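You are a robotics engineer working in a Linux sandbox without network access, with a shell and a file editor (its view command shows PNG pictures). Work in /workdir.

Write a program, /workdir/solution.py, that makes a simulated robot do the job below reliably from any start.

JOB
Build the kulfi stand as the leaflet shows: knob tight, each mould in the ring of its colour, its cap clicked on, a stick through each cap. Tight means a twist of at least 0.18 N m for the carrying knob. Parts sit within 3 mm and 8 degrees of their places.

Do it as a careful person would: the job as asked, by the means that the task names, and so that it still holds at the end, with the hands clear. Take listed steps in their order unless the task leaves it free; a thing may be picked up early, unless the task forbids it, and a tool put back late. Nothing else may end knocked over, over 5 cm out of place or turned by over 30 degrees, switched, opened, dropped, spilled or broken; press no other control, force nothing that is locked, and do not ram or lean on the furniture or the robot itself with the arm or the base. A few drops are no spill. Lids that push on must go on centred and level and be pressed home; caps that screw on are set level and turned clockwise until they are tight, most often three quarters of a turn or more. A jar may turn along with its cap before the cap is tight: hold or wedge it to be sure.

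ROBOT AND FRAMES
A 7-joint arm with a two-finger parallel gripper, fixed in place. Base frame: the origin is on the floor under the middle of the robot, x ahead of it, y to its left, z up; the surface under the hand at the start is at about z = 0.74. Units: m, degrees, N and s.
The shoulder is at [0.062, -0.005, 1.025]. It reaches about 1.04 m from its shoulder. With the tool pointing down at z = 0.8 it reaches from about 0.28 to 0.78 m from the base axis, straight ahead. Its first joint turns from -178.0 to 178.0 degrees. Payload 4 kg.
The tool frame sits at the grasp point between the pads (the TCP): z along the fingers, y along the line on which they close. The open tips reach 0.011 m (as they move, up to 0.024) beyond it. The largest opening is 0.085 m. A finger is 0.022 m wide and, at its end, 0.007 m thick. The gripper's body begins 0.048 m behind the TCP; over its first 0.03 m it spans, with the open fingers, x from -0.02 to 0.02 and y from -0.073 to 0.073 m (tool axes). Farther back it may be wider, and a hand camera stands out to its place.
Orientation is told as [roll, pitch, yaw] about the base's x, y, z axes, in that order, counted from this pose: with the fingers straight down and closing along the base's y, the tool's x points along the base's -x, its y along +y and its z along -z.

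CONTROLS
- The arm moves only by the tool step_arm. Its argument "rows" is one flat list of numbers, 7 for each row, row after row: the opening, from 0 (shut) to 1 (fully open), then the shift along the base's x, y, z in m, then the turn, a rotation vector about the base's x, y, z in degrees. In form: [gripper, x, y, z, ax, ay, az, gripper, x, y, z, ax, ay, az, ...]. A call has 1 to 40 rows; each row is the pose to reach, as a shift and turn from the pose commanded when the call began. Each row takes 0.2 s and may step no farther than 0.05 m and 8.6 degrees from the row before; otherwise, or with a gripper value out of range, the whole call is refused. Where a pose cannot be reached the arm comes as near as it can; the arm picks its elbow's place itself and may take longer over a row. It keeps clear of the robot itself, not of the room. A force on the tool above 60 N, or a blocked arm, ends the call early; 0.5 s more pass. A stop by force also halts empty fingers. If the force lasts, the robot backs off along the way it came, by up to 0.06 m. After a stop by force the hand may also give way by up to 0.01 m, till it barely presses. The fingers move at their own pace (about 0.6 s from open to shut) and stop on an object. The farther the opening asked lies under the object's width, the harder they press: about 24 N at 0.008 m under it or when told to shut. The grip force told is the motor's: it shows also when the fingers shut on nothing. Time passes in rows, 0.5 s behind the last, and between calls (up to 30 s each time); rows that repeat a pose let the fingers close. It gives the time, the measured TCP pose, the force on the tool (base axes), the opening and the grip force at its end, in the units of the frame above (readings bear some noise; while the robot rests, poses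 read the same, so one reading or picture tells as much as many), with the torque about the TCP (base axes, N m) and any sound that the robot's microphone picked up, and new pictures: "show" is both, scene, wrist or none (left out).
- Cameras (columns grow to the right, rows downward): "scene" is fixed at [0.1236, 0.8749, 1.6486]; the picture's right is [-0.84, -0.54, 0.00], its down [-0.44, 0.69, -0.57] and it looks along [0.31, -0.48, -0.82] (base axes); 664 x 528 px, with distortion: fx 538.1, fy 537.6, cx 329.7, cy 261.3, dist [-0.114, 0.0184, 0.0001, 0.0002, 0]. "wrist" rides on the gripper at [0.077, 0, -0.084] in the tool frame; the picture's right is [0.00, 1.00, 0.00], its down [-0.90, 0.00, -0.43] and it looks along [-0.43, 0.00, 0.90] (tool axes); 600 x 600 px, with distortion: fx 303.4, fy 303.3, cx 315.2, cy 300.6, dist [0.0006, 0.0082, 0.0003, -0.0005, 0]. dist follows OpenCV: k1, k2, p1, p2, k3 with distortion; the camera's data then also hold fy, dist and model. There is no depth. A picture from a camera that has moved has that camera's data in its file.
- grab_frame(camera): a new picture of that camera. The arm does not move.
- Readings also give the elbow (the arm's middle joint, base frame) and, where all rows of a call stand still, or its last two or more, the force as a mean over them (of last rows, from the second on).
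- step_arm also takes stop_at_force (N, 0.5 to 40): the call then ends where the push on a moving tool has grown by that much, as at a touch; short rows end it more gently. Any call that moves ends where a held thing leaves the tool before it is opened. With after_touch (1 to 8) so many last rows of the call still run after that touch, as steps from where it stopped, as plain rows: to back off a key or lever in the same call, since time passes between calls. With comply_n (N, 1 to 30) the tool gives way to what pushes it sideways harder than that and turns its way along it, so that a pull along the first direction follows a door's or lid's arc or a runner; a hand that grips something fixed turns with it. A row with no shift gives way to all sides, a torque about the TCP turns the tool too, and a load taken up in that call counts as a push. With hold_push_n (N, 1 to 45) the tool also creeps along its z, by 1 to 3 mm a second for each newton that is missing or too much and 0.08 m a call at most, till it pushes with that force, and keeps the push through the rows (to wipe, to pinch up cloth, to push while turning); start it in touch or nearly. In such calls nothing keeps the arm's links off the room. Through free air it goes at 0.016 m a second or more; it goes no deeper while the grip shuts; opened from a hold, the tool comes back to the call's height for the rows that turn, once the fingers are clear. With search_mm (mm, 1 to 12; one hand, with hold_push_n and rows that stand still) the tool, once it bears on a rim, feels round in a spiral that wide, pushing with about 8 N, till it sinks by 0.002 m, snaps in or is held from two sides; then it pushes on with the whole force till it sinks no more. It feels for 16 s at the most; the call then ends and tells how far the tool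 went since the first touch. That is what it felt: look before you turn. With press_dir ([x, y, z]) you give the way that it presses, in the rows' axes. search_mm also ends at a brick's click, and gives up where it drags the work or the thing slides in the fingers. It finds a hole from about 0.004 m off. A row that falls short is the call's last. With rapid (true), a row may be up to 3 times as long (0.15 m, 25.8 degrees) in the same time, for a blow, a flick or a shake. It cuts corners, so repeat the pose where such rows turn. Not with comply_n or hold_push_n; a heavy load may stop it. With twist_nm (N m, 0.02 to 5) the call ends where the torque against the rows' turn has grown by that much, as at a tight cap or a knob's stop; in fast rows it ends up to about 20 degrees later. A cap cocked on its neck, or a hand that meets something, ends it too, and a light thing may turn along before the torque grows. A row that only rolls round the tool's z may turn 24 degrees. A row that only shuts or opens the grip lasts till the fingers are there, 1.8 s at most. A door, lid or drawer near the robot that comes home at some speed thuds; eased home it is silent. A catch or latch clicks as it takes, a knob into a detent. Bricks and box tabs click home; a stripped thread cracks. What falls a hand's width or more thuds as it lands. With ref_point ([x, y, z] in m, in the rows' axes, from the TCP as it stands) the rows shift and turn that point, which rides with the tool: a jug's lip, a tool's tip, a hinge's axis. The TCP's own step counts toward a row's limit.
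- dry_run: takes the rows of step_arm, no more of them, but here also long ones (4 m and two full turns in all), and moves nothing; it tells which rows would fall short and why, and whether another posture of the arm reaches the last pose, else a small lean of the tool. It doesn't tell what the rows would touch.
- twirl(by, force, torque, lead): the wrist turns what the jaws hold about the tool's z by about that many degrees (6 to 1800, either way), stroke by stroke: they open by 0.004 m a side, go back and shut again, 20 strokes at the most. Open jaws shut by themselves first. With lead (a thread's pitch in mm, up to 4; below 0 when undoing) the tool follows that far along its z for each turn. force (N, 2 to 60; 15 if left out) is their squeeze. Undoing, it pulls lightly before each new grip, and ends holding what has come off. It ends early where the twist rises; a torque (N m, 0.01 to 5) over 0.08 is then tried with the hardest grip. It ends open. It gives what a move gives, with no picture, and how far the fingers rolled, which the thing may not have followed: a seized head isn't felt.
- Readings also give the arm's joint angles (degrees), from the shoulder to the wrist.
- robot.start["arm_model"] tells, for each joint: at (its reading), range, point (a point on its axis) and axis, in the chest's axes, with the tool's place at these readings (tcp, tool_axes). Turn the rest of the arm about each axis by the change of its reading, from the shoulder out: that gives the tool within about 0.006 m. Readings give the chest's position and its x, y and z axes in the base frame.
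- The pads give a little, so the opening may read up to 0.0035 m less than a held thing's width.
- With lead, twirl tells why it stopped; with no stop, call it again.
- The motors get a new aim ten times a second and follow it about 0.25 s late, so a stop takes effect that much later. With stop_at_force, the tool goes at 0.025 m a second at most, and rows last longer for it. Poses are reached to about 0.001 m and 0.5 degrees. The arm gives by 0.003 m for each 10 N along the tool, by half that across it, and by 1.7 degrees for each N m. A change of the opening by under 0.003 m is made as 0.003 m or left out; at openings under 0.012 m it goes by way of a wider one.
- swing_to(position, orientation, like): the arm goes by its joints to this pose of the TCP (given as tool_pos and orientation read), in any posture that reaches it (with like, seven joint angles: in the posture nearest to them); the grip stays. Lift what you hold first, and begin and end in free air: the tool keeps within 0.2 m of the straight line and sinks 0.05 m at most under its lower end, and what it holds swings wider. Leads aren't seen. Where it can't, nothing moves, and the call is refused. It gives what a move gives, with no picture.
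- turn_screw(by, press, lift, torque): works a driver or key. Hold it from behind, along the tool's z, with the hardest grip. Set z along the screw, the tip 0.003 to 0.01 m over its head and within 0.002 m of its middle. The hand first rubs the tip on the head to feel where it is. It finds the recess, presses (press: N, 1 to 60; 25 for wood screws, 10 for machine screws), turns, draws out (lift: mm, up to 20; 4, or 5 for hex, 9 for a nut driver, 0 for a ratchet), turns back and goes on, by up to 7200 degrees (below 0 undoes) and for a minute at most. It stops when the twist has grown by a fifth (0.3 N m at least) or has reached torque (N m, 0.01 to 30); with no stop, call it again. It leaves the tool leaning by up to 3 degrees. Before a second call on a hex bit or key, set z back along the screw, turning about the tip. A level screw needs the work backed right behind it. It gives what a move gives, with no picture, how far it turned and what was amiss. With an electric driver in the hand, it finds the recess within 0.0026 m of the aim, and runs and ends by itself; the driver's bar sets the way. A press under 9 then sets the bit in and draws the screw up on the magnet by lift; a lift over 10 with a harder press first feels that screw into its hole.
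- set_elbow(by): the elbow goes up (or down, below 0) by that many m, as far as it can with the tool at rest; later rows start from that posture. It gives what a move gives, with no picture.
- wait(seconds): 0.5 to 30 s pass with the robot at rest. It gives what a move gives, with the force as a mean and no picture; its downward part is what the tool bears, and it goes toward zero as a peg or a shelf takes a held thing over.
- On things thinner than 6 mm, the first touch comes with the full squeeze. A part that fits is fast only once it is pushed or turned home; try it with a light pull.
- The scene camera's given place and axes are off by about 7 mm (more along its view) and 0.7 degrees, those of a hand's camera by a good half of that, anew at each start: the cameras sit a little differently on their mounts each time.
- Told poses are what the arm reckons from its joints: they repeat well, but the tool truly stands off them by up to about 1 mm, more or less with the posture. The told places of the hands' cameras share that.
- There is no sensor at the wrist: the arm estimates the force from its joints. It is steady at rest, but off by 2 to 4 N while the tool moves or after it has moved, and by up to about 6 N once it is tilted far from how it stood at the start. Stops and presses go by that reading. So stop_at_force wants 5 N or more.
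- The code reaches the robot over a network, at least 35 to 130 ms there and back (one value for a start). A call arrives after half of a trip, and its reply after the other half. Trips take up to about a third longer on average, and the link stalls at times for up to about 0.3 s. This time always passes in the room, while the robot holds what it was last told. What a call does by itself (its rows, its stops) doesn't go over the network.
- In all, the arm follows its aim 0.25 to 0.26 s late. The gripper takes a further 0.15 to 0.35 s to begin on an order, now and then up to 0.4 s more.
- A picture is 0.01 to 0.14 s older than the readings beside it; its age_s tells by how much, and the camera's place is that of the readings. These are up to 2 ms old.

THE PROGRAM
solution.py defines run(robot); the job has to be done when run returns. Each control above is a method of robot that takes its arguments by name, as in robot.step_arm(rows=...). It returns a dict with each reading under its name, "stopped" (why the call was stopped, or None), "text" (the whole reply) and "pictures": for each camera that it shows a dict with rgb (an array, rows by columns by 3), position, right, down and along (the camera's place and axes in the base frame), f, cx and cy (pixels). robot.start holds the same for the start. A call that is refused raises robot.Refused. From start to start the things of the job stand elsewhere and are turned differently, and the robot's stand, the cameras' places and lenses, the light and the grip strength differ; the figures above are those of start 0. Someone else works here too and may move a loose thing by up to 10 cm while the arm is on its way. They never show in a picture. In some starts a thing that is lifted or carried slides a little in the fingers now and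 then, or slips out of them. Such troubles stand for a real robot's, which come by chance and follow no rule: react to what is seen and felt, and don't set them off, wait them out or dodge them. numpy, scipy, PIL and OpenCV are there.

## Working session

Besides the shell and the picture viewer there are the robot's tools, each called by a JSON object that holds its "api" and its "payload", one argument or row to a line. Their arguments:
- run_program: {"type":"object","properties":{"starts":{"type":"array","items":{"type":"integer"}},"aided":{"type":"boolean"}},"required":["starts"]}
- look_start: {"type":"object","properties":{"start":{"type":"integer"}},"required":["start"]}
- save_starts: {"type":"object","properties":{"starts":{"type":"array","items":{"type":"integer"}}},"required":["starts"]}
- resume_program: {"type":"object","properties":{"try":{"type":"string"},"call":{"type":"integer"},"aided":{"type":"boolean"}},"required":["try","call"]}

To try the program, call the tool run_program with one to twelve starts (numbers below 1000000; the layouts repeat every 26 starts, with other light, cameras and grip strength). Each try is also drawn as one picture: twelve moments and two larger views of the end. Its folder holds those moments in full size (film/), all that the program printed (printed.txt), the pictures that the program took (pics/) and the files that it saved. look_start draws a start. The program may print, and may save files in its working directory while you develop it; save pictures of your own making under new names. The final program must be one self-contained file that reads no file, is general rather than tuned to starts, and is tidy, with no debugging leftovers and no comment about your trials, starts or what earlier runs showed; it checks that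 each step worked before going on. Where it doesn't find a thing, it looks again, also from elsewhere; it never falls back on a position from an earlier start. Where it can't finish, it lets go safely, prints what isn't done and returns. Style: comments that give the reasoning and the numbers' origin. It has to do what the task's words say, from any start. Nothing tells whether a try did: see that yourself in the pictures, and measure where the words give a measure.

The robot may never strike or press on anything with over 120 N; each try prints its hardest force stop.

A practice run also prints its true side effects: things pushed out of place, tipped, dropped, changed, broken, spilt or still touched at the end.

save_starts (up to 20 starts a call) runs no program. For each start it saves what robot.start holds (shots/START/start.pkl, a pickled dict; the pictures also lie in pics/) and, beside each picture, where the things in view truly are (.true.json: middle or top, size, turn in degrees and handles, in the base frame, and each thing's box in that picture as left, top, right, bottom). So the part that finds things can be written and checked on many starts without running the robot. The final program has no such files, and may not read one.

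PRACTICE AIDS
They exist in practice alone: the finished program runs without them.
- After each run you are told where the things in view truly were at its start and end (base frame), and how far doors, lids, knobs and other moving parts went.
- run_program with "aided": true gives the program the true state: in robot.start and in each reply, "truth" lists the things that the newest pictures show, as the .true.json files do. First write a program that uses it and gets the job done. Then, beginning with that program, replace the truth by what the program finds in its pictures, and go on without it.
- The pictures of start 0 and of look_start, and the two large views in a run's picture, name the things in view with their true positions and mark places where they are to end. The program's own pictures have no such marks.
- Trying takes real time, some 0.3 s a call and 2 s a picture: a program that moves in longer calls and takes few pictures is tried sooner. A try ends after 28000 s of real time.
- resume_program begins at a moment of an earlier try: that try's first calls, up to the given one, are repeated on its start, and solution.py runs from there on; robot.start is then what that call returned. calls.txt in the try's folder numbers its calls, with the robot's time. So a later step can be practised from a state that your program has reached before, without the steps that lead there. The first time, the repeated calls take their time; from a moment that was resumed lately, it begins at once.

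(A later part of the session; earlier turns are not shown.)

```bash
cd /workdir && cat -n src/90_build.py | sed -n 1,330p
```

```text
     1	# ---------------------------------------------------------------- handling a part
     2	
     3	TOUCH = 7.0  # N; the force reading is off by up to 4 N while the arm moves
     4	NUDGE = 12.0  # N; gets a part past the rubbing of a close fit
     5	SQUEEZE = 10 * MM  # the opening asked lies this far under a part's width; the full force comes at 8 mm
     6	
     7	
     8	class Handler(Scout):
     9	    """Picks parts up, keeps track of them in the fingers and sets them down."""
    10	
    11	    def __init__(self, robot):
    12	        super().__init__(robot)
    13	        self.grip_width = None
    14	        self.gripped = None  # the held part's pose when it was taken, or when it was last seen to have slid
    15	        self.taken_at = None  # the tool's pose then
    16	
    17	    def take(self, part, move):
    18	        """Grips the part, after two close looks; the last is taken with the fingertips just above it."""
    19	        arm, scene = self.arm, self.scene
    20	        grasp = inverse(part.pose) @ move.start @ move.tool
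    21	        tips = apply(part.pose @ grasp, hand_at(move.opening).corners[:2])[..., 2].min()
    22	        clear = min(apply(part.pose, part.shape.surface)[:, 2].max() - tips + 5 * MM, 45 * MM)
    23	        views = []
    24	        for height in (clear + 55 * MM, clear):
    25	            target = self.kin.drawn_in(shifted(part.pose @ grasp, height * Z))
    26	            if views:
    27	                arm.line(target, 0.02)
    28	            else:
    29	                self.travel(target, move.opening)
    30	            views.append(self.look())
    31	            scene.close_fit(part, views)
    32	            scene.confirm(self.view)
    33	            if any(place is not None for place in scene.lost.values()):
    34	                raise Setback("something has been moved")
    35	        target = part.pose @ grasp
    36	        arm.through([shifted(target, height * Z) for height in (clear, 4 * MM, 2 * MM, 0)], 4 * MM, stop_at_force=TOUCH)
    37	        log('at grasp', part, target)
    38	        if gap(arm.tool, target)[0] > 3.5 * MM:
    39	            arm.rise(clear)
    40	            scene.lose(part)
    41	            raise Setback(f"the fingers met something on the way to the {part.name}")
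    42	        if part.shape is STICK and part.tilt > 80:
    43	            # The tips have to get below its middle, 2.7 mm up. The camera is not good enough for that: feel for the floor.
    44	            arm.line(shifted(target, -5 * MM * Z), 1 * MM, stop_at_force=TOUCH)
    45	            arm.line(shifted(arm.tool, 0.4 * MM * Z))
    46	        self.held = part.at(inverse(arm.tool) @ target @ inverse(move.tool))
    47	        self.gripped, self.grip_width, self.taken_at, part.pose = self.held.pose, move.width, arm.tool, None
    48	        self.squeeze()
    49	        log('closed', part)
    50	
    51	    def lift(self, part):
    52	        arm, start = self.arm, self.arm.aim
    53	        way = [self.kin.drawn_in(shifted(start, height * MM * Z)) for height in (2, 6, 14, 26, 40)]
    54	        if not arm.through(way, stop_at_force=10) and not arm.line(way[-1], stop_at_force=10):  # the stand weighs 13 N
    55	            arm.line(start, stop_at_force=TOUCH)
    56	            self.let_go(part)
    57	            self.scene.lose(part)
    58	            raise Setback(f"the {part.name} is caught")
    59	        self.check_grip()
    60	
    61	    def squeeze(self):
    62	        self.arm.grip(self.grip_width - SQUEEZE)
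    63	        self.check_grip()
    64	
    65	    def holding(self):
    66	        """The opening reads up to 3.5 mm less than a held part's width."""
    67	        return self.held is not None and -3.9 * MM < self.arm.width - self.grip_width < 4 * MM
    68	
    69	    def check_grip(self):
    70	        if not self.holding():
    71	            raise Setback(f"the {self.held.name} is not in the fingers")
    72	
    73	    def sight_held(self):
    74	        """Measures where the part sits in the fingers. It can slide and swivel on the pads, but not leave their plane."""
    75	        view = self.look()
    76	        self.check_grip()
    77	        part = self.held.at(view.tool @ self.gripped)
    78	        axes = part.pose[:3, :3] @ turn(Z, heading(part.pose[:3, :3].T @ view.tool[:3, 1]) - 90)
    79	        spin = {DISH: 0.3, PLATE: 2}.get(part.shape, 0)  # the pads square the dish's boss
    80	        pivot = apply(view.tool, (6 if part.shape is STICK else 15) * MM * Z)  # where the pads bear
    81	        how = {"axes": axes, "pivot": pivot}
    82	        if part.shape is STICK:
    83	            for _ in range(2):  # slide and swivel each shift the other's reading a little
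    84	                part = Fit(part, [view], (0, 0.5, 0, 0.7, 0, 0), **how).part
    85	                part.pose = shifted(part.pose, stick_slide(part, view) * part.pose[:3, 2])
    86	                part.pose = turned_about(part.pose, pivot, turn(view.tool[:3, 1], stick_swivel(part, view, pivot)))
    87	            log('held', Fit(part, [view], (0, 0, 0, 0, 0, 0)))
    88	        else:
    89	            fit = track(part, [view], (1, 0.5, 0.4, 0.7, 1.5, spin), (3, 0.5, 4.5, 0.7, 7, 2 * spin), **how)
    90	            log('held', fit)
    91	            part = fit.part
    92	        self.held.pose = inverse(view.tool) @ part.pose
    93	        distance, angle = gap(self.held.pose, self.gripped)
    94	        if distance > 5 * MM or angle > 5:
    95	            self.gripped = self.held.pose
    96	        view.hidden_by = [fit.part]
    97	        return view
    98	
    99	    def lower(self, goal, stop, slow, force=TOUCH):
   100	        """Lowers the tool to stop above goal, slowly round the heights in slow. Returns the height that it got to."""
   101	        heights = [self.arm.aim[2, 3] - goal[2, 3]]
   102	        while heights[-1] > stop:  # a stop comes 0.25 s late: at 1 mm a row that adds 4 N
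   103	            step = np.clip(np.abs(heights[-1] - np.array(slow)).min() - 3 * MM, 1 * MM, 5 * MM)
   104	            heights.append(max(heights[-1] - step, stop))
   105	        self.arm.through([shifted(goal, height * Z) for height in heights], 5 * MM, stop_at_force=force)
   106	        log('lowered', stop / MM, (self.arm.tool[:3, 3] - goal[:3, 3]) / MM)
   107	        self.check_grip()
   108	        return self.arm.tool[2, 3] - goal[2, 3]
   109	
   110	    def let_go(self, part):
   111	        """Opens, and draws the fingertips up past the part's top."""
   112	        arm = self.arm
   113	        arm.ease()
   114	        part.pose, self.held = arm.tool @ self.held.pose, None
   115	        arm.grip(self.grip_width + LET_GO)
   116	        tips = apply(arm.tool, hand_at(self.grip_width).corners[:2])[..., 2].min()
   117	        arm.rise(apply(part.pose, part.shape.surface)[:, 2].max() - tips + 25 * MM)
   118	
   119	    def put_down(self, part):
   120	        """Sets the held part on free table or, failing that, where it came from."""
   121	        rests = self.planner.rests(self.held.at(self.taken_at @ self.held.pose))
   122	        goal = self.planner.best_goal(self.held, self.grip_width, rests, REST_RISE)
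   123	        if goal is None:
   124	            goal = self.taken_at @ self.held.pose
   125	        self.travel(shifted(goal @ inverse(self.held.pose), REST_RISE * Z))
   126	        self.sight_held()
   127	        target = goal @ inverse(self.held.pose)
   128	        self.arm.line(shifted(target, 15 * MM * Z))
   129	        self.lower(target, -4 * MM, [0])
   130	        self.let_go(part)
   131	        part.pose = goal
   132	
   133	
   134	# ---------------------------------------------------------------- the job
   135	
   136	TIGHT = 0.18  # N m, as the job asks
   137	TRIES = 10  # for each part
   138	PITCH = 1.25 * MM  # of the post's thread, M8
   139	ENTERED = 2.3 * MM  # how far the knob or a cap has to be past its gate before it is turned or pressed
   140	
   141	
   142	class Builder(Handler):
   143	
   144	    def __init__(self, robot):
   145	        super().__init__(robot)
   146	        self.fastened = set()  # what has been pushed, pressed or screwed home
   147	        self.goes = 0  # how often the held part may still be offered to its seat in this grip
   148	
   149	    def vantage(self, hover, carrier):
   150	        """A pose near the hover from which the held part hides little of its carrier."""
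   151	        back = -unit((hover[:3, :3] @ (self.mount.true[:3, 3] - self.held.middle)) * [1, 1, 0])
   152	        room, sights = Room(self.scene), []
   153	        for offset in (0, 0.03, 0.06, 0.09, 0.11):
   154	            view = copy.copy(self.view)
   155	            tool = self.kin.drawn_in(shifted(hover, 22 * MM * Z + offset * back))
   156	            view.told, view.width, view.maps = tool @ self.mount.told, self.grip_width, {}
   157	            view.masked, view.hidden_by = [], self.carried(tool)
   158	            edges = apply(carrier.pose, carrier.shape.edges(apply(inverse(carrier.pose), view.eye))[0])
   159	            if offset == 0 or min(room.of_hand(tool, self.grip_width), room.of_part(self.held.shape, tool @ self.held.pose)) > 0.01:
   160	                sights.append((offset - min(in_sight(view, edges).mean(), 0.55), tool))
   161	        return min(sights, key=cost_of)[1]
   162	
   163	    def insert(self, part, spin):
   164	        """Lines the held part up over its carrier and lowers it past each gate in turn."""
   165	        arm, scene, views, bias = self.arm, self.scene, [], np.zeros(3)
   166	
   167	        def goal(height=0.0, twist=0):
   168	            return shifted(seat_of(part) @ spin @ pose(axes=turn(Z, twist)) @ inverse(self.held.pose), bias + height * Z)
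   169	
   170	        def sight():
   171	            before = self.gripped
   172	            views.append(self.sight_held())
   173	            if self.gripped is not before:  # the hand needs another pose, and maybe another side to have room there
   174	                raise Setback(f"the {part.name} has slid in the fingers")
   175	            scene.follow_stand(views)
   176	            if part.shape in (CAP, STICK):
   177	                scene.follow_mould(part.carrier if part.shape is CAP else part.carrier.carrier, views)
   178	
   179	        hover = part.gates[0] + HOVER
   180	        self.travel(self.vantage(goal(hover), part.carrier))
   181	        sight()
   182	        self.travel(goal(hover))
   183	        sight()
   184	        for gate, stop in zip(part.gates, [*(part.gates[1:] + 4 * MM), -5 * MM]):
   185	            past = {KNOB: gate - ENTERED, CAP: gate - ENTERED, STICK: 15 * MM}.get(part.shape, max(stop + 2.5 * MM, 4.5 * MM))
   186	            for way in (0, -1, 1):
   187	                target = goal(0, 3 * way * part.shape.keyed)
   188	                if part.shape is STICK:  # its tip is least certain along the camera's sight
   189	                    target = shifted(target, 2 * MM * way * cross(target[:3, 1], -Z))
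   190	                if any(self.lower(target, stop, [gate, 0], force) < past for force in (TOUCH, NUDGE)):
   191	                    break
   192	                if part.shape is not STICK:  # which would only swivel
   193	                    arm.stay(3, hold_push_n=8, search_mm=4, press_dir=[0, 0, -1])
   194	                    felt = (arm.tool - target)[:3, 3] * [1, 1, 0]
   195	                    log('searched', felt / MM, (arm.tool - target)[2, 3] / MM)
   196	                    arm.ease()
   197	                    if self.lower(shifted(target, felt), stop, [gate, 0]) < past:
   198	                        bias += felt
   199	                        break
   200	                arm.rise(goal(gate + 5 * MM)[2, 3] - arm.aim[2, 3])
   201	                views.clear()
   202	                sight()
   203	            else:
   204	                self.goes -= 2
   205	                raise Setback(f"the {part.name} does not go in")
   206	
   207	    def tighten(self, part):
   208	        """Screws the knob down in strokes about the post, which the hand may lean against. Returns whether it is tight.
   209	
   210	        The torque reading wanders by 0.15 N m while the arm moves, so a stop by it proves nothing. What counts is its
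   211	        drop as the fingers open after a stroke: under 0.1 N m for a loose knob, and scattered by 0.1 N m for a firm one.
   212	        The pads slip, or the stand turns along, before the thread comes to harm.
   213	        """
   214	        arm, room, start = self.arm, Room(self.scene), self.arm.tool
   215	        axis = apply(start, self.held.middle * [1, 0, 1])
   216	        way_down = max((start @ self.held.pose - seat_of(part))[2, 3], 0)
   217	
   218	        def tool_at(angle, turned, push=0.0):
   219	            sunk = min(turned / 360 * PITCH, way_down) + push * arm.GIVE
   220	            return shifted(turned_about(start, axis, turn(Z, angle)), -sunk * Z)
   221	
   222	        def free(angle):
   223	            return (self.kin.margin(tool_at(angle, 0)) > -3
   224	                    and room.of_hand(tool_at(angle, np.inf), self.grip_width + LET_GO) > 3 * MM)
   225	
   226	        end, begin = ([0, *itertools.takewhile(free, range(step, 41 * step, step))][-1] for step in (-8, 8))
   227	        angle, turned, twists = 0, 0, []
   228	        while begin - end >= 32 and turned < 360 * (way_down / PITCH + 3) and len(twists) < 10:
   229	            if angle - end < (8 if twists else 32):
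   230	                arm.grip(self.grip_width + LET_GO)
   231	                arm.through([tool_at(back, turned) for back in range(angle, begin + 1, 8)], swing=8.2)
   232	                angle = begin
   233	            self.squeeze()
   234	            if not twists:  # while it is loose, as far as the wrist goes
   235	                stroke = range(angle, end, -8)
   236	                arm.through([tool_at(on, turned + angle - on, 2) for on in stroke], swing=8.2, twist_nm=0.2)
   237	                reached = min(stroke, key=lambda on: gap(tool_at(on, 0), arm.tool)[1])
   238	                angle, turned = reached, turned + angle - reached
   239	            # A slow last bit; the push holds the stand against turning along.
   240	            arm.through([tool_at(on, turned, 4) for on in (angle, angle - 8, angle - 8)], swing=3)
   241	            angle, turned, wound = angle - 8, turned + 8, arm.torque[2]
   242	            arm.grip(self.grip_width + LET_GO)
   243	            twists.append(wound - arm.torque[2])
   244	            log('text', 'stroke', turned, angle, round(twists[-1], 2))
   245	            arm.line(tool_at(angle, turned))
   246	            if np.mean(twists) < 0.1:
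   247	                twists.clear()
   248	            if len(twists) >= 4 and np.mean(twists[-4:]) > TIGHT + 0.05:
   249	                return True
   250	        return len(twists) >= 8 and np.mean(twists[2:]) > TIGHT
   251	
   252	    def press(self, clicks):
   253	        """Presses a cap down, 4 N harder each time, until there is one more click. Returns whether it is home.
   254	
   255	        A push fit takes 45 N at most, so one that bears more in silence had clicked before, or is seen to sit askew.
   256	        """
   257	        arm, start = self.arm, self.arm.tool
   258	        for _ in range(16):
   259	            if arm.clicks > clicks or arm.force[2] > 48:
   260	                break
   261	            drift = (arm.tool - start)[:3, 3] * [1, 1, 0]  # the loaded arm yields outwards, which would tip the mould
   262	            if not arm.line(shifted(arm.aim, -4 * arm.GIVE * Z - drift), 1.5 * MM):
   263	                break
   264	        log('text', 'pressed', (self.arm.tool - self.arm.aim)[:3, 3] / MM)
   265	        return arm.clicks > clicks or arm.force[2] > 48
   266	
   267	    def advance(self, part):
   268	        """Brings the part one move nearer to being in its place."""
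   269	        scene, planner, clicks = self.scene, self.planner, self.arm.clicks
   270	        if self.held is None:
   271	            move, final = planner.next_move(part)
   272	            log('move', part, move, final)
   273	            if move is NO_MOVE:
   274	                scene.lose(part)
   275	                raise Setback(f"there is no way to grip the {part.name}")
   276	            started = part.shape in (KNOB, CAP) and is_set_on(part)  # lifting it might lift what it is on
   277	            self.take(part, move)
   278	            if started:
   279	                self.finish(part, np.eye(4), clicks)
   280	                return
   281	            self.lift(part)
   282	            self.goes = 5 * final
   283	        else:
   284	            self.sight_held()
   285	        self.goes -= 1
   286	        seat = None
   287	        if self.goes >= 0 and part.carrier in scene.built:
   288	            seat = planner.best_goal(self.held, self.grip_width, planner.seats(part), part.gates[0] + HOVER)
   289	        if seat is None:
   290	            self.put_down(part)
   291	            return
   292	        spin = inverse(seat_of(part)) @ seat
   293	        self.insert(part, spin)
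   294	        self.finish(part, spin, clicks)
   295	
   296	    def finish(self, part, spin, clicks):
   297	        """Fastens a part that has been set on, lets it go and looks at it."""
   298	        scene = self.scene
   299	        if part.shape is KNOB and self.tighten(part) or part.shape is CAP and self.press(clicks):
   300	            self.fastened.add(part)
   301	        self.let_go(part)
   302	        part.pose = seat_of(part) @ spin
   303	        views = [self.look()]
   304	        scene.follow_stand(views, [part])
   305	        if part.shape is CAP and part in self.fastened:  # the press has also squared the mould in its ring
   306	            part.carrier.pose = seat_of(part.carrier)
   307	            part.pose = seat_of(part)
   308	            scene.follow_mould(part.carrier, views, [part])
   309	        scene.check_placed(part, views)
   310	
   311	    def in_place(self, part):
   312	        return (part.pose is not None and part.carrier in self.scene.built and off_seat(part) < 3 * MM and part.tilt < 8
   313	                and (part in self.fastened or part.shape not in (KNOB, CAP)))
   314	
   315	    def recover(self, part):
   316	        """After a setback: a part that is no longer gripped as planned is let go, and counts as lost."""
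   317	        if self.held is not None:
   318	            self.arm.grip(self.grip_width - SQUEEZE)
   319	            if not self.holding():
   320	                self.grip_width = max(self.grip_width, self.arm.width)
   321	                self.let_go(part)
   322	                self.scene.lose(part)
   323	
   324	    def part_in_hand(self):
   325	        return next(part for part in self.scene.parts if part.name == self.held.name)
   326	
   327	    def next_part(self, tries, most):
   328	        """The part in the hand, or else the leaflet's next; of a kind, the far places come first, while there is room."""
   329	        scene = self.scene
   330	        if self.held is not None:
```

```bash
cd /workdir && cat -n src/90_build.py | sed -n 330,400p; cat src/80_look.py
```

```text
   330	        if self.held is not None:
   331	            return self.part_in_hand() if tries[self.part_in_hand()] < most + 4 else None
   332	        ready = [part for before, part in zip(scene.parts, scene.parts[1:])
   333	                 if part not in scene.built and tries[part] < most
   334	                 and (before if part.carrier is scene.stand else part.carrier) in scene.built]
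   335	        return max((part for part in ready if part.shape is ready[0].shape),
   336	                   key=lambda part: self.kin.radius(seat_of(part)[:3, 3]) + 0.01 * bool(tries[part]) - tries[part] // 4,
   337	                   default=None)
   338	
   339	    def assemble(self, most):
   340	        scene, tries = self.scene, collections.Counter()
   341	        while part := self.next_part(tries, most):
   342	            tries[part] += 1
   343	            try:
   344	                self.look_around(part)
   345	                if part in scene.lost:
   346	                    tries[part] += 3
   347	                elif not self.in_place(part):
   348	                    self.advance(part)
   349	                if self.in_place(part):
   350	                    scene.built.append(part)
   351	                    scene.checked.clear()
   352	            except Setback as setback:
   353	                log('SETBACK', str(setback))
   354	                self.recover(part)
   355	
   356	    def inspect(self):
   357	        """Looks at the work from all sides, since the hand may have caught a stick on its way to the next."""
   358	        scene = self.scene
   359	        views = self.circle(scene.stand.middle, 0.07)[0]
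   360	        scene.follow_stand(views)
   361	        for stick in [part for part in scene.built if part.shape is STICK]:
   362	            scene.built.remove(stick)
   363	            scene.follow_mould(stick.carrier.carrier, views)
   364	            scene.check_placed(stick, views)
   365	
   366	    def build(self):
   367	        self.find_area()
   368	        self.survey()
   369	        self.look_around(self.scene.stand)
   370	        log('surveyed')
   371	        self.assemble(TRIES)
   372	        log('final look')
   373	        self.inspect()
   374	        self.assemble(TRIES // 2)
   375	
   376	    def stand_back(self):
   377	        """Sets down anything that is still held, and takes the hand away from the work."""
   378	        if self.held is not None:
   379	            part = self.part_in_hand()
   380	            try:
   381	                self.put_down(part)
   382	            except Setback:
   383	                self.recover(part)
   384	            if self.held is not None:
   385	                self.arm.rise(TABLE_Z - self.arm.aim[2, 3], 3 * MM, stop_at_force=TOUCH)
   386	                self.let_go(part)
   387	        self.travel(self.rest_pose())
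   388	
   389	
   390	def run(robot):
   391	    builder = Builder(robot)
   392	    for step in (builder.build, builder.stand_back):
   393	        try:
   394	            step()
   395	        except Setback as setback:
   396	            print(f"Stopped: {setback}.")
   397	    undone = [part.name for part in builder.scene.parts if part not in builder.scene.built]
   398	    print(f"Not done: {', '.join(undone)}." if undone else "The kulfi stand is built.")
# ---------------------------------------------------------------- going about and looking

# Viewpoints 0.3 m above the work area: the camera's place (x, y), what it looks at (x, y) and the hand's roll.
# The rolls differ so that calibration can tell the mount's error from the parts' places.
TOUR = (((-0.12, -0.46), (0.05, -0.42), -60), ((-0.12, -0.26), (0.05, -0.22), 60), ((-0.12, -0.06), (0.05, -0.04), -70),
        ((-0.12, 0.14), (0.05, 0.12), 75), ((-0.14, 0.36), (0.0, 0.32), -60), ((0.08, 0.33), (-0.02, 0.33), 0),
        ((0.08, 0.1), (0.01, 0.1), -60), ((0.08, -0.1), (0.01, -0.12), 60), ((0.08, -0.28), (0.01, -0.29), 0),
        ((0.08, -0.46), (0.01, -0.44), -40))
OUTER_TOUR = (*(((0.1, y), (0.25, y), 0) for y in (-0.25, -0.4, -0.55)), ((0.0, -0.6), (0.0, -0.62), 0),
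              *(((-0.22, y), (-0.28, y), 0) for y in (-0.6, -0.4, -0.2, 0.0, 0.2, 0.4, 0.55)),
              ((-0.05, 0.55), (0.05, 0.55), 0), ((0.02, 0.42), (0.15, 0.5), 0))
CIRCLE = tuple((eye, (0, 0), 0) for eye in ((-0.11, -0.1), (0.02, -0.05), (0.02, 0.05), (-0.11, 0.1)))


class Scout:
    """Takes the hand from place to place past all that is known, and keeps the scene up to date."""

    def __init__(self, robot):
        self.arm, self.mount, self.scene = Arm(robot), Mount(), Scene()
        self.kin = self.arm.kin
        self.planner = Planner(self.scene, self.kin)
        self.held = None  # the part in the fingers, with its pose in the tool's frame
        self.view = View(robot.start["pictures"]["wrist"], self.mount, self.arm.width)
        self.mount.note(self.arm.tool, self.view.told)

    def look(self):
        self.arm.stay(show="wrist")  # one row at rest outlasts the picture's age
        self.view = View(self.arm.reply["pictures"]["wrist"], self.mount, round(self.arm.width, 3))
        self.mount.note(self.arm.tool, self.view.told)
        return self.view

    def carried(self, tool):
        return [] if self.held is None else [self.held.at(tool @ self.held.pose)]

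    def travel(self, target, opening=None):
        """Goes to a pose; any new opening is made once the hand has come up."""
        room, width = Room(self.scene), round(self.arm.width, 3)

        def room_at(tool, leaving=False):
            return min([room.of_hand(tool, width if leaving else opening or width)]
                       + [room.of_part(part.shape, part.pose) for part in self.carried(tool)])

        up, onward = self.planner.route(self.arm.tool, target, room_at)
        if gap(self.arm.tool, up[-1])[0] < 2 * MM or self.arm.through(up):
            self.arm.opening = opening or self.arm.opening
            self.arm.through(onward)
        distance, angle = gap(self.arm.tool, target)
        if distance > 1.6 * MM or angle > 0.9:  # in free air the arm does better, so the aim is not what it was taken for
            log('aim off', distance / MM, angle)
            self.arm.aim = self.arm.tool
        if distance > 8 * MM or angle > 4:
            raise Setback(f"the arm stopped short ({self.arm.reply['stopped']})")

    def viewpoint(self, eye, target, roll):
        """The tool's pose for a picture of target from as near to eye, and as nearly so rolled, as the arm can."""
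        clear_middle = unit([-0.17 if self.held is None else 0.15, 0, 1])  # of what the hand leaves of the picture
        azimuth = self.kin.azimuth(eye)
        for out, share in sorted(itertools.product(np.arange(-0.45, 0.3, 0.01), (1, 0.8, 0.6, 0.3, 0)),
                                 key=lambda choice: abs(choice[0]) - 0.1 * choice[1]):
            place, axes = eye + out * towards(azimuth), tool_axes(azimuth + share * roll)
            axes = shortest_turn(axes @ clear_middle, unit(target - place)) @ axes
            tool = pose(place - axes @ self.mount.true[:3, 3], axes)
            if self.kin.margin(tool) > 2 and abs(self.kin.joints(tool)[4]) < 80:
                return tool
        return None

    def tour(self, frame, stops):
        views, room = [], Room(self.scene)
        height, opening = (0.3, Arm.FULL_OPENING) if self.held is None else (0.33 + self.held.shape.height, None)
        for eye, target, roll in stops:
            tool = self.viewpoint(apply(frame, [*eye, height]), apply(frame, [*target, 0]), roll)
            if tool is not None and room.of_hand(tool, Arm.FULL_OPENING) >= FAR:
                self.travel(tool, opening)
                views.append(self.look())
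                self.view.masked = self.carried(self.view.tool)
        return views

    def rest_pose(self):
        """Fingers down, in front of the boards and well above the finished stand."""
        return self.kin.from_polar([self.kin.azimuth(self.arm.tool[:3, 3]), 0.48, TABLE_Z + 0.29, 0, 0, 0, 0])

    def find_area(self):
        """Takes up the arm's working posture and finds the boards, by looking round if the fixed camera misses one."""
        self.arm.swing(self.rest_pose())
        area = work_area([View(self.arm.robot.start["pictures"]["scene"])], self.kin)
        if area is None or not 0.3 < area.half[1] < 0.45:  # together the boards span 0.75 m
            views = self.tour(pose([*self.kin.shoulder[:2], TABLE_Z + 0.1]),
                              [(0.5 * towards(way)[:2], 0.58 * towards(way)[:2], 0) for way in range(-120, 121, 24)])
            self.mount.grey = table_grey(views)
            area = work_area(views, self.kin)
        if area is None:
            raise Setback("the boards with the parts were not found")
        self.scene.area = area

    def survey(self):
        """The first look at everything, which also calibrates the camera."""
        scene = self.scene
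        views = self.tour(scene.area.frame, TOUR)
        calibrate_by_hand(views)
        self.mount.grey = table_grey(views)
        scene.area = work_area(views, self.kin) or scene.area
        large = [part for part in scene.parts if part.shape in (STAND, DISH, PLATE, MOULD)]
        scene.locate(large, views, scene.area.grown(0.2))
        calibrate_by_parts(views, scene.others())
        scene.locate([part for part in scene.parts if part.pose is None or part in large], views, scene.area.grown(0.2))
        scene.map_ground(views)
        self.search()

    def search(self):
        """Looks all over the table for the parts that are lost, and checks the others."""
        scene, views = self.scene, []
        for stops in (TOUR, OUTER_TOUR):
            if scene.lost:
                views += self.tour(scene.area.frame, stops)
                scene.update(views, scene.area.grown(0.3))
                scene.map_ground(views)

    def circle(self, place, height=0.0):
        """Views of a place on the table, or that high above it, from four sides; and the region that they cover."""
        frame = pose([*place[:2], TABLE_Z + height], turn(Z, self.kin.azimuth(place)))
        return self.tour(frame, CIRCLE), Region(frame, (0.16, 0.16))

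    def look_around(self, wanted):
        """Looks for the lost parts near where they were, and everywhere if the wanted one or the stand is not there."""
        scene = self.scene
        for part, place in list(scene.lost.items()):
            if part in scene.lost and place is not None:
                log('around', part.name)
                scene.lost[part] = None
                scene.update(*self.circle(place))
                wanted = part if part in scene.lost else wanted
        if wanted in scene.lost or scene.stand in scene.lost:
            self.search()
        if scene.stand in scene.lost:
            raise Setback("the stand was not found")
```

```bash
cd /workdir && cat src/70_plan.py src/65_scene.py
```

```text
# ---------------------------------------------------------------- choosing grasps and ways

# Where the pads may bear, in mm: from and to what height, how far to the side of the axis, the width there,
# and the height that they have to stay above to clear the part itself and its neighbours in the stand.
Zone = collections.namedtuple("Zone", "low high side width limit")
ZONES = {DISH: [Zone(5, 18, 12, 28, 6.9)], PLATE: [Zone(5, 18.8, 3, 25.6, 6.3)], SPACER: [Zone(1, 42, 3, 17.6, 14)],
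         KNOB: [Zone(17, 29, 3, 33, -40)],
         MOULD: [Zone(44, 71, 3, 41, 54), Zone(44, 71, 3, 41, 60), Zone(44, 53, 3, 41, 0)],
         CAP: [Zone(1, 11, 3, 47.6, -40), Zone(12, 19, 3, 14.6, 12.8)],
         STICK: [Zone(85, 124, 2, 5.4, 96), Zone(85, 124, 2, 5.4, 109), Zone(50, 75, 2, 5.4, 0)]}
SLANTS = sorted({sign * slant for sign in (1, -1) for slant in (0, 4, 8, 12, 16, *np.arange(22.5, 181, 7.5))})
LEAST_ROOM = 1 * MM
AWKWARD = 6.0  # the cost of a move from which on a new grip is worth its while; an easy one costs 1 to 3
HOVER = 8 * MM  # how far above its first gate a part is lined up
REST_RISE = 30 * MM  # how far a part comes straight down on to the table
LET_GO = 8 * MM  # how much wider than a part the fingers open to leave it

# tool is the tool's pose in the part's frame; start and goal are the part's poses.
Move = collections.namedtuple("Move", "cost tool width opening start goal", defaults=[None] * 5)
NO_MOVE = Move(np.inf)


@functools.cache
def pad_places(zone, slant):
    """For a tool slanted against the part's axis: places of the TCP in the part's xz plane, the length of the
    pads' bearing (mm) at each, and the pad's points from the TCP."""
    across, back = (values.ravel() for values in np.meshgrid(np.arange(-10.5, 11), np.arange(0.0, 37)))
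    inside = np.hypot(np.maximum(np.abs(across) - 7.5, 0), np.maximum(3 - back, 0)) <= 3.2  # rounded corners
    across, back, tip = across[inside], back[inside], fingertip(zone.width * MM) / MM
    axes = tool_axes(0, slant)
    pad = np.c_[across, 0 * across, tip - back] @ axes.T
    worth = (1 - 0.4 * (across / 11) ** 2) * np.exp(-((back - 10) / 25) ** 2)  # best a little behind the tip
    places = np.array([(side, 0, height) for side in np.arange(-12, 13)
                       for height in np.arange(zone.low - 12, zone.high + 12, 0.5)]) - tip * axes[:, 2]
    places = places[places[:, 2] + pad[:, 2].min() >= zone.limit]
    side, height = (places[:, None, axis] + pad[:, axis] for axis in (0, 2))
    bearing = np.clip(np.minimum(height - zone.low, zone.high - height), 0, 1) * np.maximum(1 - np.abs(side) / zone.side, 0)
    return places * MM, bearing @ worth / zone.side, pad * MM


def grasps(part):
    """Ways to hold the part where it lies; the pads close across its axis, on a line that is about level.

    For each (zone, slant, pad place, spin): the poses that the part may count as having, with their costs.
    """
    found = collections.defaultdict(list)
    floor = max(apply(part.pose, part.shape.surface)[:, 2].min(), TABLE_Z - MM)
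    spins = range(0, 360, 90 if part.shape is DISH else 15)
    for start, zone, spin, slant in itertools.product(same_poses(part), ZONES[part.shape], spins, SLANTS):
        frame = start @ pose(axes=turn(Z, spin))
        up = frame[2, :3]
        if abs(up[1]) > 0.45 or up @ tool_axes(0, slant)[:, 2] > -0.45:
            continue
        places, bearing, pad = pad_places(zone, slant)
        lowest = frame[2, 3] + places @ up + (pad @ up).min() - abs(up[1]) * (zone.width / 2 + 10) * MM
        hidden = part.shape is STICK and slant < -25  # its tip would lie behind the fingers
        cost = abs(slant) / 45 + 2 * abs(up[1]) + 2 * hidden
        # As deep as the floor allows, and less deep, for where something low is in the way.
        for usable in (bearing * (lowest > floor + lift * MM) for lift in (1.3, 4, 11.3, 30)):
            if usable.max(initial=0) > 3:
                starts = found[zone, slant, usable.argmax(), spin * part.shape.keyed]
                if not starts or starts[-1][1] is not frame and starts[-1][1] is not start:
                    starts.append((cost + 8 / usable.max(), start if part.shape.keyed else frame))
    return found


def same_poses(part):
    """A round part's pose with its y axis level. If its ends are alike, any that is not below may be its top."""
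    if part.shape.keyed:
        return [part.pose]
    axes = [part.pose[:3, 2]]
    if part.shape in (STICK, SPACER):
        axes = [axis for axis in (axes[0], -axes[0]) if axis[2] > -0.5]
    sides = [unit(cross(Z, axis)) if abs(axis[2]) < 0.999 else unit(cross(axis, X)) for axis in axes]
    return [pose(part.middle - part.shape.height / 2 * axis, np.array([cross(side, axis), side, axis]).T)
            for axis, side in zip(axes, sides)]


def cost_of(option):
    return option[0]


def cheapest(options, surcharge, limit):
    """Of sorted (cost, pose) options, the one that costs least with its surcharge, which is slow to work out."""
    best = np.inf, None
    for cost, frame in options:
        if cost >= min(limit, best[0]):
            break
        best = min(best, (cost + surcharge(frame), frame), key=cost_of)
    return best


class Planner:
    def __init__(self, scene, kin):
        self.scene, self.kin = scene, kin

    def strain(self, tool, rise, leeway=0):
        """What it costs the arm to work at a pose and that far straight above it; infinite if it cannot."""
        lean = angle_between(tool[:3, 2], -Z)
        margin = -99 if lean > 63 + leeway else min(self.kin.margin(tool), self.kin.margin(shifted(tool, rise * Z)))
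        if margin < -leeway:
            return np.inf
        return max(12 - margin, 0) / 25 + (self.kin.joints(tool)[6] / 160) ** 4 + lean / 150

    @staticmethod
    def crowding(room, tool, widths, rise, leeway=0):
        """What it costs that things are near the hand there, and on its way straight down."""
        least = min(room.of_hand(tool, width) for width in widths) + leeway
        for height in np.arange(15 * MM, rise, 15 * MM):
            if least >= LEAST_ROOM:
                least = min(least, room.of_hand(shifted(tool, height * Z), max(widths)) + leeway)
        return np.inf if least < LEAST_ROOM else 6 * MM / least - 6 * MM / FAR

    def best_move(self, part, goals, rise, suits=lambda zone, slant: True):
        """The cheapest way to take the part to one of the goals, which are (cost, pose), coming down by rise."""
        at_start, at_goal = Room(self.scene, [part], part), Room(self.scene, [part])
        options, best = [], NO_MOVE
        for (zone, slant, place, spin), starts in grasps(part).items():
            tool = pose(axes=turn(Z, spin)) @ pose(pad_places(zone, slant)[0][place], tool_axes(0, slant))
            picks = sorted(((cost + self.strain(start @ tool, 45 * MM), start) for cost, start in starts), key=cost_of)
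            if suits(zone, slant) and np.isfinite(picks[0][0]):
                places = sorted(((cost + self.strain(goal @ tool, rise), goal) for cost, goal in goals), key=cost_of)
                options.append((picks[0][0] + places[0][0], tool, zone.width * MM, picks, places))

        def picking(start):
            return min((self.crowding(at_start, start @ tool, (width + 2 * MM, opening), 60 * MM) + cost, opening)
                       for cost, opening in ((0, width + 14 * MM), (0.4, width + 6 * MM)))

        def placing(goal):
            return self.crowding(at_goal, goal @ tool, (width, width + LET_GO), rise)

        for least, tool, width, picks, places in sorted(options, key=cost_of):
            if least < best.cost:
                place_cost, goal = cheapest(places, placing, best.cost - picks[0][0])
                pick_cost, start = cheapest(picks, lambda start: picking(start)[0], min(best.cost, 99) - place_cost)
                if pick_cost + place_cost < best.cost:
                    best = Move(pick_cost + place_cost, tool, width, picking(start)[1], start, goal)
        return best

    def best_goal(self, held, width, goals, rise):
        """The cheapest of the goals for a part as it is held, or None. The leeway is for a grip a little off its plan."""
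        room, tool = Room(self.scene), inverse(held.pose)

        def placing(goal):
            return self.crowding(room, shifted(goal @ tool, 2 * MM * Z), (width, width + LET_GO), rise, 1 * MM)

        places = sorted(((cost + self.strain(goal @ tool, rise, 3), goal) for cost, goal in goals), key=cost_of)
        return cheapest(places, placing, 99)[1]

    def seats(self, part):
        seats = [(0, seat_of(part) @ pose(axes=turn(Z, spin))) for spin in range(0, 360, 90 if part.shape.keyed else 10)]
        if part.shape is PLATE:  # as the leaflet shows it: the blue and green rings at the back
            seats = [(1.5 * (seat[:3, 0] @ self.scene.area.frame[:3, 0] < 0.707), seat) for _, seat in seats]
        return seats

    def rests(self, part):
        """Places on free table, for a new grip. What is laid down points to the side, so that both its ends can be reached."""
        ground, shape = self.scene.ground, part.shape
        free = ground.bare & ~ground.under(self.scene.others(part))
        space = (ndimage.distance_transform_edt(np.pad(free, 1))[1:-1, 1:-1] * CELL - shape.bound).ravel()
        spots = ground.grid.reshape(-1, 3)
        merit = (np.minimum(space, 0.10) - 0.4 * np.abs(norm(spots[:, :2] - self.kin.shoulder[:2]) - 0.52)
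                 - 0.06 * norm(spots - part.middle) - (space < 20 * MM))
        ways, rests = [] if shape is STICK else [(0, 0, range(0, 180, 20))], []
        if shape is STICK or part.tilt > 60 and not shape.keyed:  # a mould lies on its taper
            ways.append((4, 77.6 if shape is MOULD else 90, (-120, -105, -90, -75, 75, 90, 105, 120)))
        for cost, tilt, spins in ways:
            axes = turn(Y, tilt)
            lie = pose(np.r_[-(axes @ shape.middle)[:2], -(shape.surface @ axes[2]).min()], axes)
            rests += [(cost + 10 * (merit.max() - merit[index]),
                       pose(spots[index], turn(Z, self.kin.azimuth(spots[index]) + spin)) @ lie @ pose(axes=turn(Z, roll)))
                      for index in strongest(spots, merit, 4, 0.1) for spin in spins for roll in (0, 180)]
        return rests

    def to_seat(self, part):
        def suits(zone, slant):  # the knob is turned, and a cap is pressed home by its top, in the grip that sets it on
            if part.shape in (KNOB, CAP):
                return abs(slant) < 25 and zone.low > 10
            return part.shape is not STICK or zone.limit > 0

        return self.best_move(part, self.seats(part), part.gates[0] + HOVER, suits)

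    def next_move(self, part):
        """The move to the part's seat or, if there is no good one, to a rest; and whether it is the former."""
        direct = self.to_seat(part)
        if direct.cost > AWKWARD and not stands_in_holder(part):
            move = self.best_move(part, self.rests(part), REST_RISE)
            onward = self.to_seat(part.at(move.goal)).cost if move.cost < np.inf and move.goal[2, 2] > 0.9 else 0
            if max(move.cost, onward) < direct.cost - 1:
                return move, False
        return direct, True

    def route(self, start, end, room_at):
        """Up, round and down again, no higher than it takes to pass everything with room to spare.

        Returns the way up and the rest. From under the stand's plate, the way up begins with a step to the side.
        """
        def column(tool, height):
            rises = np.linspace(0, height - tool[2, 3], int((height - tool[2, 3]) / 0.02) + 2)[1:]
            return [tool] + [self.kin.drawn_in(shifted(tool, rise * Z)) for rise in rises]

        def passes(poses, need, leaving=False):
            return all(self.kin.margin(tool) > least_margin and room_at(tool, leaving) >= need for tool in poses)

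        least_margin = min(-6, self.kin.margin(start) - 3, self.kin.margin(end) - 3)
        tight = [min(room - 1.5 * MM, LEAST_ROOM) for room in (room_at(start, True), room_at(end))]
        lowest = max(start[2, 3], end[2, 3])
        asides = ([shifted(start, 0.01 * step * towards(way)) for step in range(steps + 1)]
                  for steps in (0, 2, 4, 8) for way in range(0, 360, 45))
        aside = next((way for way in asides if passes(way + column(way[-1], lowest + 0.06), tight[0], True)), [start])
        for need, detour in ((18 * MM, False), (18 * MM, True), (8 * MM, False), (8 * MM, True)):
            for height in np.arange(lowest, max(lowest, 1.1) + 0.05, 0.015):
                up, down = aside[:-1] + column(aside[-1], height), column(end, height)
                stops = [up[-1], down[-1]]
                if detour:  # in front of the boards, fingers down
                    stops[1:1] = [self.kin.from_polar([self.kin.azimuth(tool[:3, 3]), 0.45, height, 0, 0, 0, 0])
                                  for tool in stops]
                across = [tool for a, b in zip(stops, stops[1:]) for tool in self.kin.arc(a, b)]
                if (passes(across[::3], need) and passes(up[-1:] + across, need) and passes(across[:5], need, True)
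                        and passes(up[1:], tight[0], True) and passes(down[1:], tight[1])):
                    return up, across + down[::-1]  # the corner's pose comes twice, or the arm's lag would cut it
        raise Setback("there is no free way for the hand")
# ---------------------------------------------------------------- what is known of the scene

class Scene:
    """Where the parts were last seen. A loose part's pose is None while it is held or lost."""

    def __init__(self):
        self.parts = parts_of_the_job()
        self.stand = self.parts[0]
        self.built = [self.stand]  # the parts that are in their places
        self.lost = dict.fromkeys(self.parts)  # the parts to be looked for, each with where to look first, or None
        self.checked = set()  # those that were seen from several sides just now
        self.holders = []
        self.area = self.ground = None

    def others(self, *without):
        names = [part.name for part in without]
        return [part for part in self.parts + self.holders if part.pose is not None and part.name not in names]

    def loose(self):
        return self.others(*self.built, *self.holders)

    def top_disc(self):
        return [part for part in self.built if part.shape.keyed][-1]

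    def move_built(self, motion, newly_in=()):
        """Moves the stand with all that is in it, as far as a thing can move that stays flat on the table."""
        moved = motion @ self.stand.pose
        motion = pose([*moved[:2, 3], TABLE_Z], turn(Z, heading(moved[:3, 0]))) @ inverse(self.stand.pose)
        for part in (*self.built, *newly_in):
            part.pose = motion @ part.pose

    def lose(self, part):
        self.lost[part] = part.middle
        if part not in self.built:
            part.pose = None

    def locate(self, wanted, views, region, fallen=False):
        """Looks for parts in the views, the plainest first, since what is found rules out places for the rest.

        With fallen, they may also lie on the stand, and sticks and spacer on their sides.
        """
        for part in sorted(wanted, key=lambda part: [part.shape is shape for shape in (SPACER, STICK, STAND)]):
            others = [other for other in self.others(part) if not (part.shape is STICK and other.shape is HOLDER)]
            if part is self.stand and len(self.built) > 1:
                top = self.top_disc()
                frame = find(top, views, region, self.others(*self.built), axes=[Z], highest=top.pose[2, 3] + 0.015)
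                if frame is not None:
                    self.move_built(frame @ inverse(top.pose))
            else:
                axes = [Z] if part.shape in (STICK, SPACER) and not fallen else None
                frame = find(part, views, region, others, axes=axes)
                if frame is None and fallen and part.carrier in self.built:
                    frame = find_on_carrier(part, views, others)
                    if frame is None:
                        frame = find(part, views, region, others, highest=TABLE_Z + 0.1)
                part.pose = frame
                if frame is not None and part is self.stand:
                    self.move_built(np.eye(4))
            if frame is None:
                self.lost.setdefault(part)
                continue
            self.lost.pop(part, None)
            self.checked.add(part)
            if stands_in_holder(part):
                self.holders = [holder_of(part)] + [holder for holder in self.holders
                                                    if norm(holder.middle - holder_of(part).middle) > 15 * MM]

    def map_ground(self, views):
        self.ground = Ground(views, self.area.grown((0.27, 0.3)), self.others())

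    def update(self, views, region):
        """Checks the loose parts that the views show well, and looks for all that are lost."""
        for part in self.loose():
            near, others = showing(part, views), self.others(part)
            fit = settle(part, near, others) if len(near) > 1 else None
            if fit is not None and holds_up(fit, near, others):
                part.pose = fit.pose
                self.checked.add(part)
            elif fit is not None and fit.seen > 1.7 and region.holds(part.middle):
                log('gone', fit, paint_share(fit.part, near, others), part.name)
                self.lose(part)
        self.locate(self.lost, views, region, fallen=True)

    def confirm(self, view):
        """Gives up the loose parts that a view should show plainly, and does not."""
        for part in self.loose():
            if part not in self.checked and norm(part.middle - view.eye) < 0.3 and showing(part, [view]):
                others = self.others(part)
                match = Match.of_part(part, view, 4, others)
                if match.share > 0.7:
                    log('confirm', part, match.support(2.5).mean(), paint_share(part, [view], others))
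                    if match.support(2.5).mean() + 0.5 * paint_share(part, [view], others) < 0.55:
                        self.lose(part)

    def close_fit(self, part, views):
        """Refines a loose part's pose from close by. Height and tilt are known well from the survey's wider base."""
        others = self.others(part)
        tilt, spin = abs(wrap(part.tilt, 90)) > 0.01, part.shape.keyed or 45 < part.tilt < 135
        fit = track(part, views, (1.5, 1.5, 0.5, tilt, tilt, 2 * spin), (5, 5, 0.7, 3 * tilt, 3 * tilt, 6 * spin), others)
        log('close', fit, round(paint_share(fit.part, views, others), 2))
        least = 0.2 if part.shape is STICK else 0.4  # bamboo hardly stands out against a board
        seen, support = fit.evidence(views[-1:])  # it may have been moved since the view before
        if seen < 0.2 or support > least and paint_share(fit.part, views[-1:], others) > 0.2:
            part.pose = fit.pose
        elif part in self.checked:
            self.checked.remove(part)  # it is trusted this once
        else:
            self.lose(part)

    def follow_stand(self, views, newly_in=()):
        """Follows the stand, which any touch may shift. Its turn shows well only once the plate is on."""
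        riders = [*self.built[1:], *newly_in]
        turning = any(part.shape is PLATE for part in self.built)
        fit = track(self.stand, views, (1.5, 1.5, 0.3, 0, 0, 1.5 * turning), (6, 6, 0.3, 0, 0, 10 * turning),
                    self.others(self.stand, *riders), riders=riders)
        log('stand', fit)
        seen, support = fit.evidence(views[-1:])
        if seen > 0.4 and support > 0.3:
            self.move_built(fit.motion, newly_in)
        elif seen > 0.4 and self.stand not in self.checked:
            for part in (self.stand, *newly_in):
                self.lose(part)
            raise Setback("the stand is not where it was")

    def follow_mould(self, mould, views, newly_in=()):
        """A mould, with any cap on it. It has 1 mm of play in its ring, and can tilt about it."""
        riders = [part for part in (*self.built, *newly_in) if part.carrier is mould]
        fit = track(mould, views, (0.7, 0.7, 0.2, 0.7, 0.7, 0), (1.2, 1.2, 0.5, 3, 3, 0), self.others(mould, *riders),
                    pivot=apply(mould.pose, mould.gates[0] * Z), riders=riders)
        log('carrier', fit)
        if fit.seen > 0.2 and fit.support > 0.35 and off_seat(fit.part) < 3.5 * MM:
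            for part in (mould, *riders):
                part.pose = fit.motion @ part.pose

    def check_placed(self, part, views):
        """Looks whether a part that was left on its seat is there, or else near it."""
        tilt, spin = 1.0 * (part.shape in (MOULD, CAP, STICK)), 1.5 * (part.shape is PLATE)
        fit = track(part, views, (0.7, 0.7, 0.3, tilt, tilt, spin), (1.2, 1.2, 4, 3, 3, spin), self.others(part))
        log('placed', fit, round(off_seat(fit.part) / MM, 1))
        if fit.support < 0.3:
            self.lose(part)
        elif tilt or off_seat(fit.part) > 3 * MM:
            part.pose = fit.pose
        else:  # the post holds it better than it can be seen
            part.pose = part.pose @ pose(axes=turn(Z, fit.change[5]))


class Room:
    """How much room the hand, and what it holds, has among the things of the scene."""

    def __init__(self, scene, without=(), touched=None):
        things = [apply(part.pose, part.shape.surface) for part in scene.others(*without)]
        self.things, self.floor = np.vstack([np.zeros((0, 3)), *things]), np.zeros((0, 3))
        if scene.ground is not None:
            self.things, self.floor = np.vstack([self.things, scene.ground.clutter]), scene.ground.boards
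        if touched is not None:  # the pads may come as near to the part they grip as to the floor
            self.floor = np.vstack([self.floor, apply(touched.pose, touched.shape.surface)])

    def of_hand(self, tool, width):
        hand, back = hand_at(width), inverse(tool)
        corners = apply(tool, hand.corners)

        def distances(points):
            return hand.distances(apply(back, points[within(points, corners.reshape(-1, 3), FAR)]))

        over_floor = np.minimum(distances(self.floor), corners[..., 2].min(1) - TABLE_Z)
        if over_floor[:2].min() < 0.2 * MM or over_floor[2:].min() < 2 * MM:
            return -MM
        return distances(self.things).min()

    def of_part(self, shape, frame):
        points = apply(frame, shape.surface)
        near = np.vstack([cloud[within(cloud, points, FAR)] for cloud in (self.things, self.floor)])
        return min(shape.distance(apply(inverse(frame), near)).min(initial=FAR), points[:, 2].min() - TABLE_Z)
```

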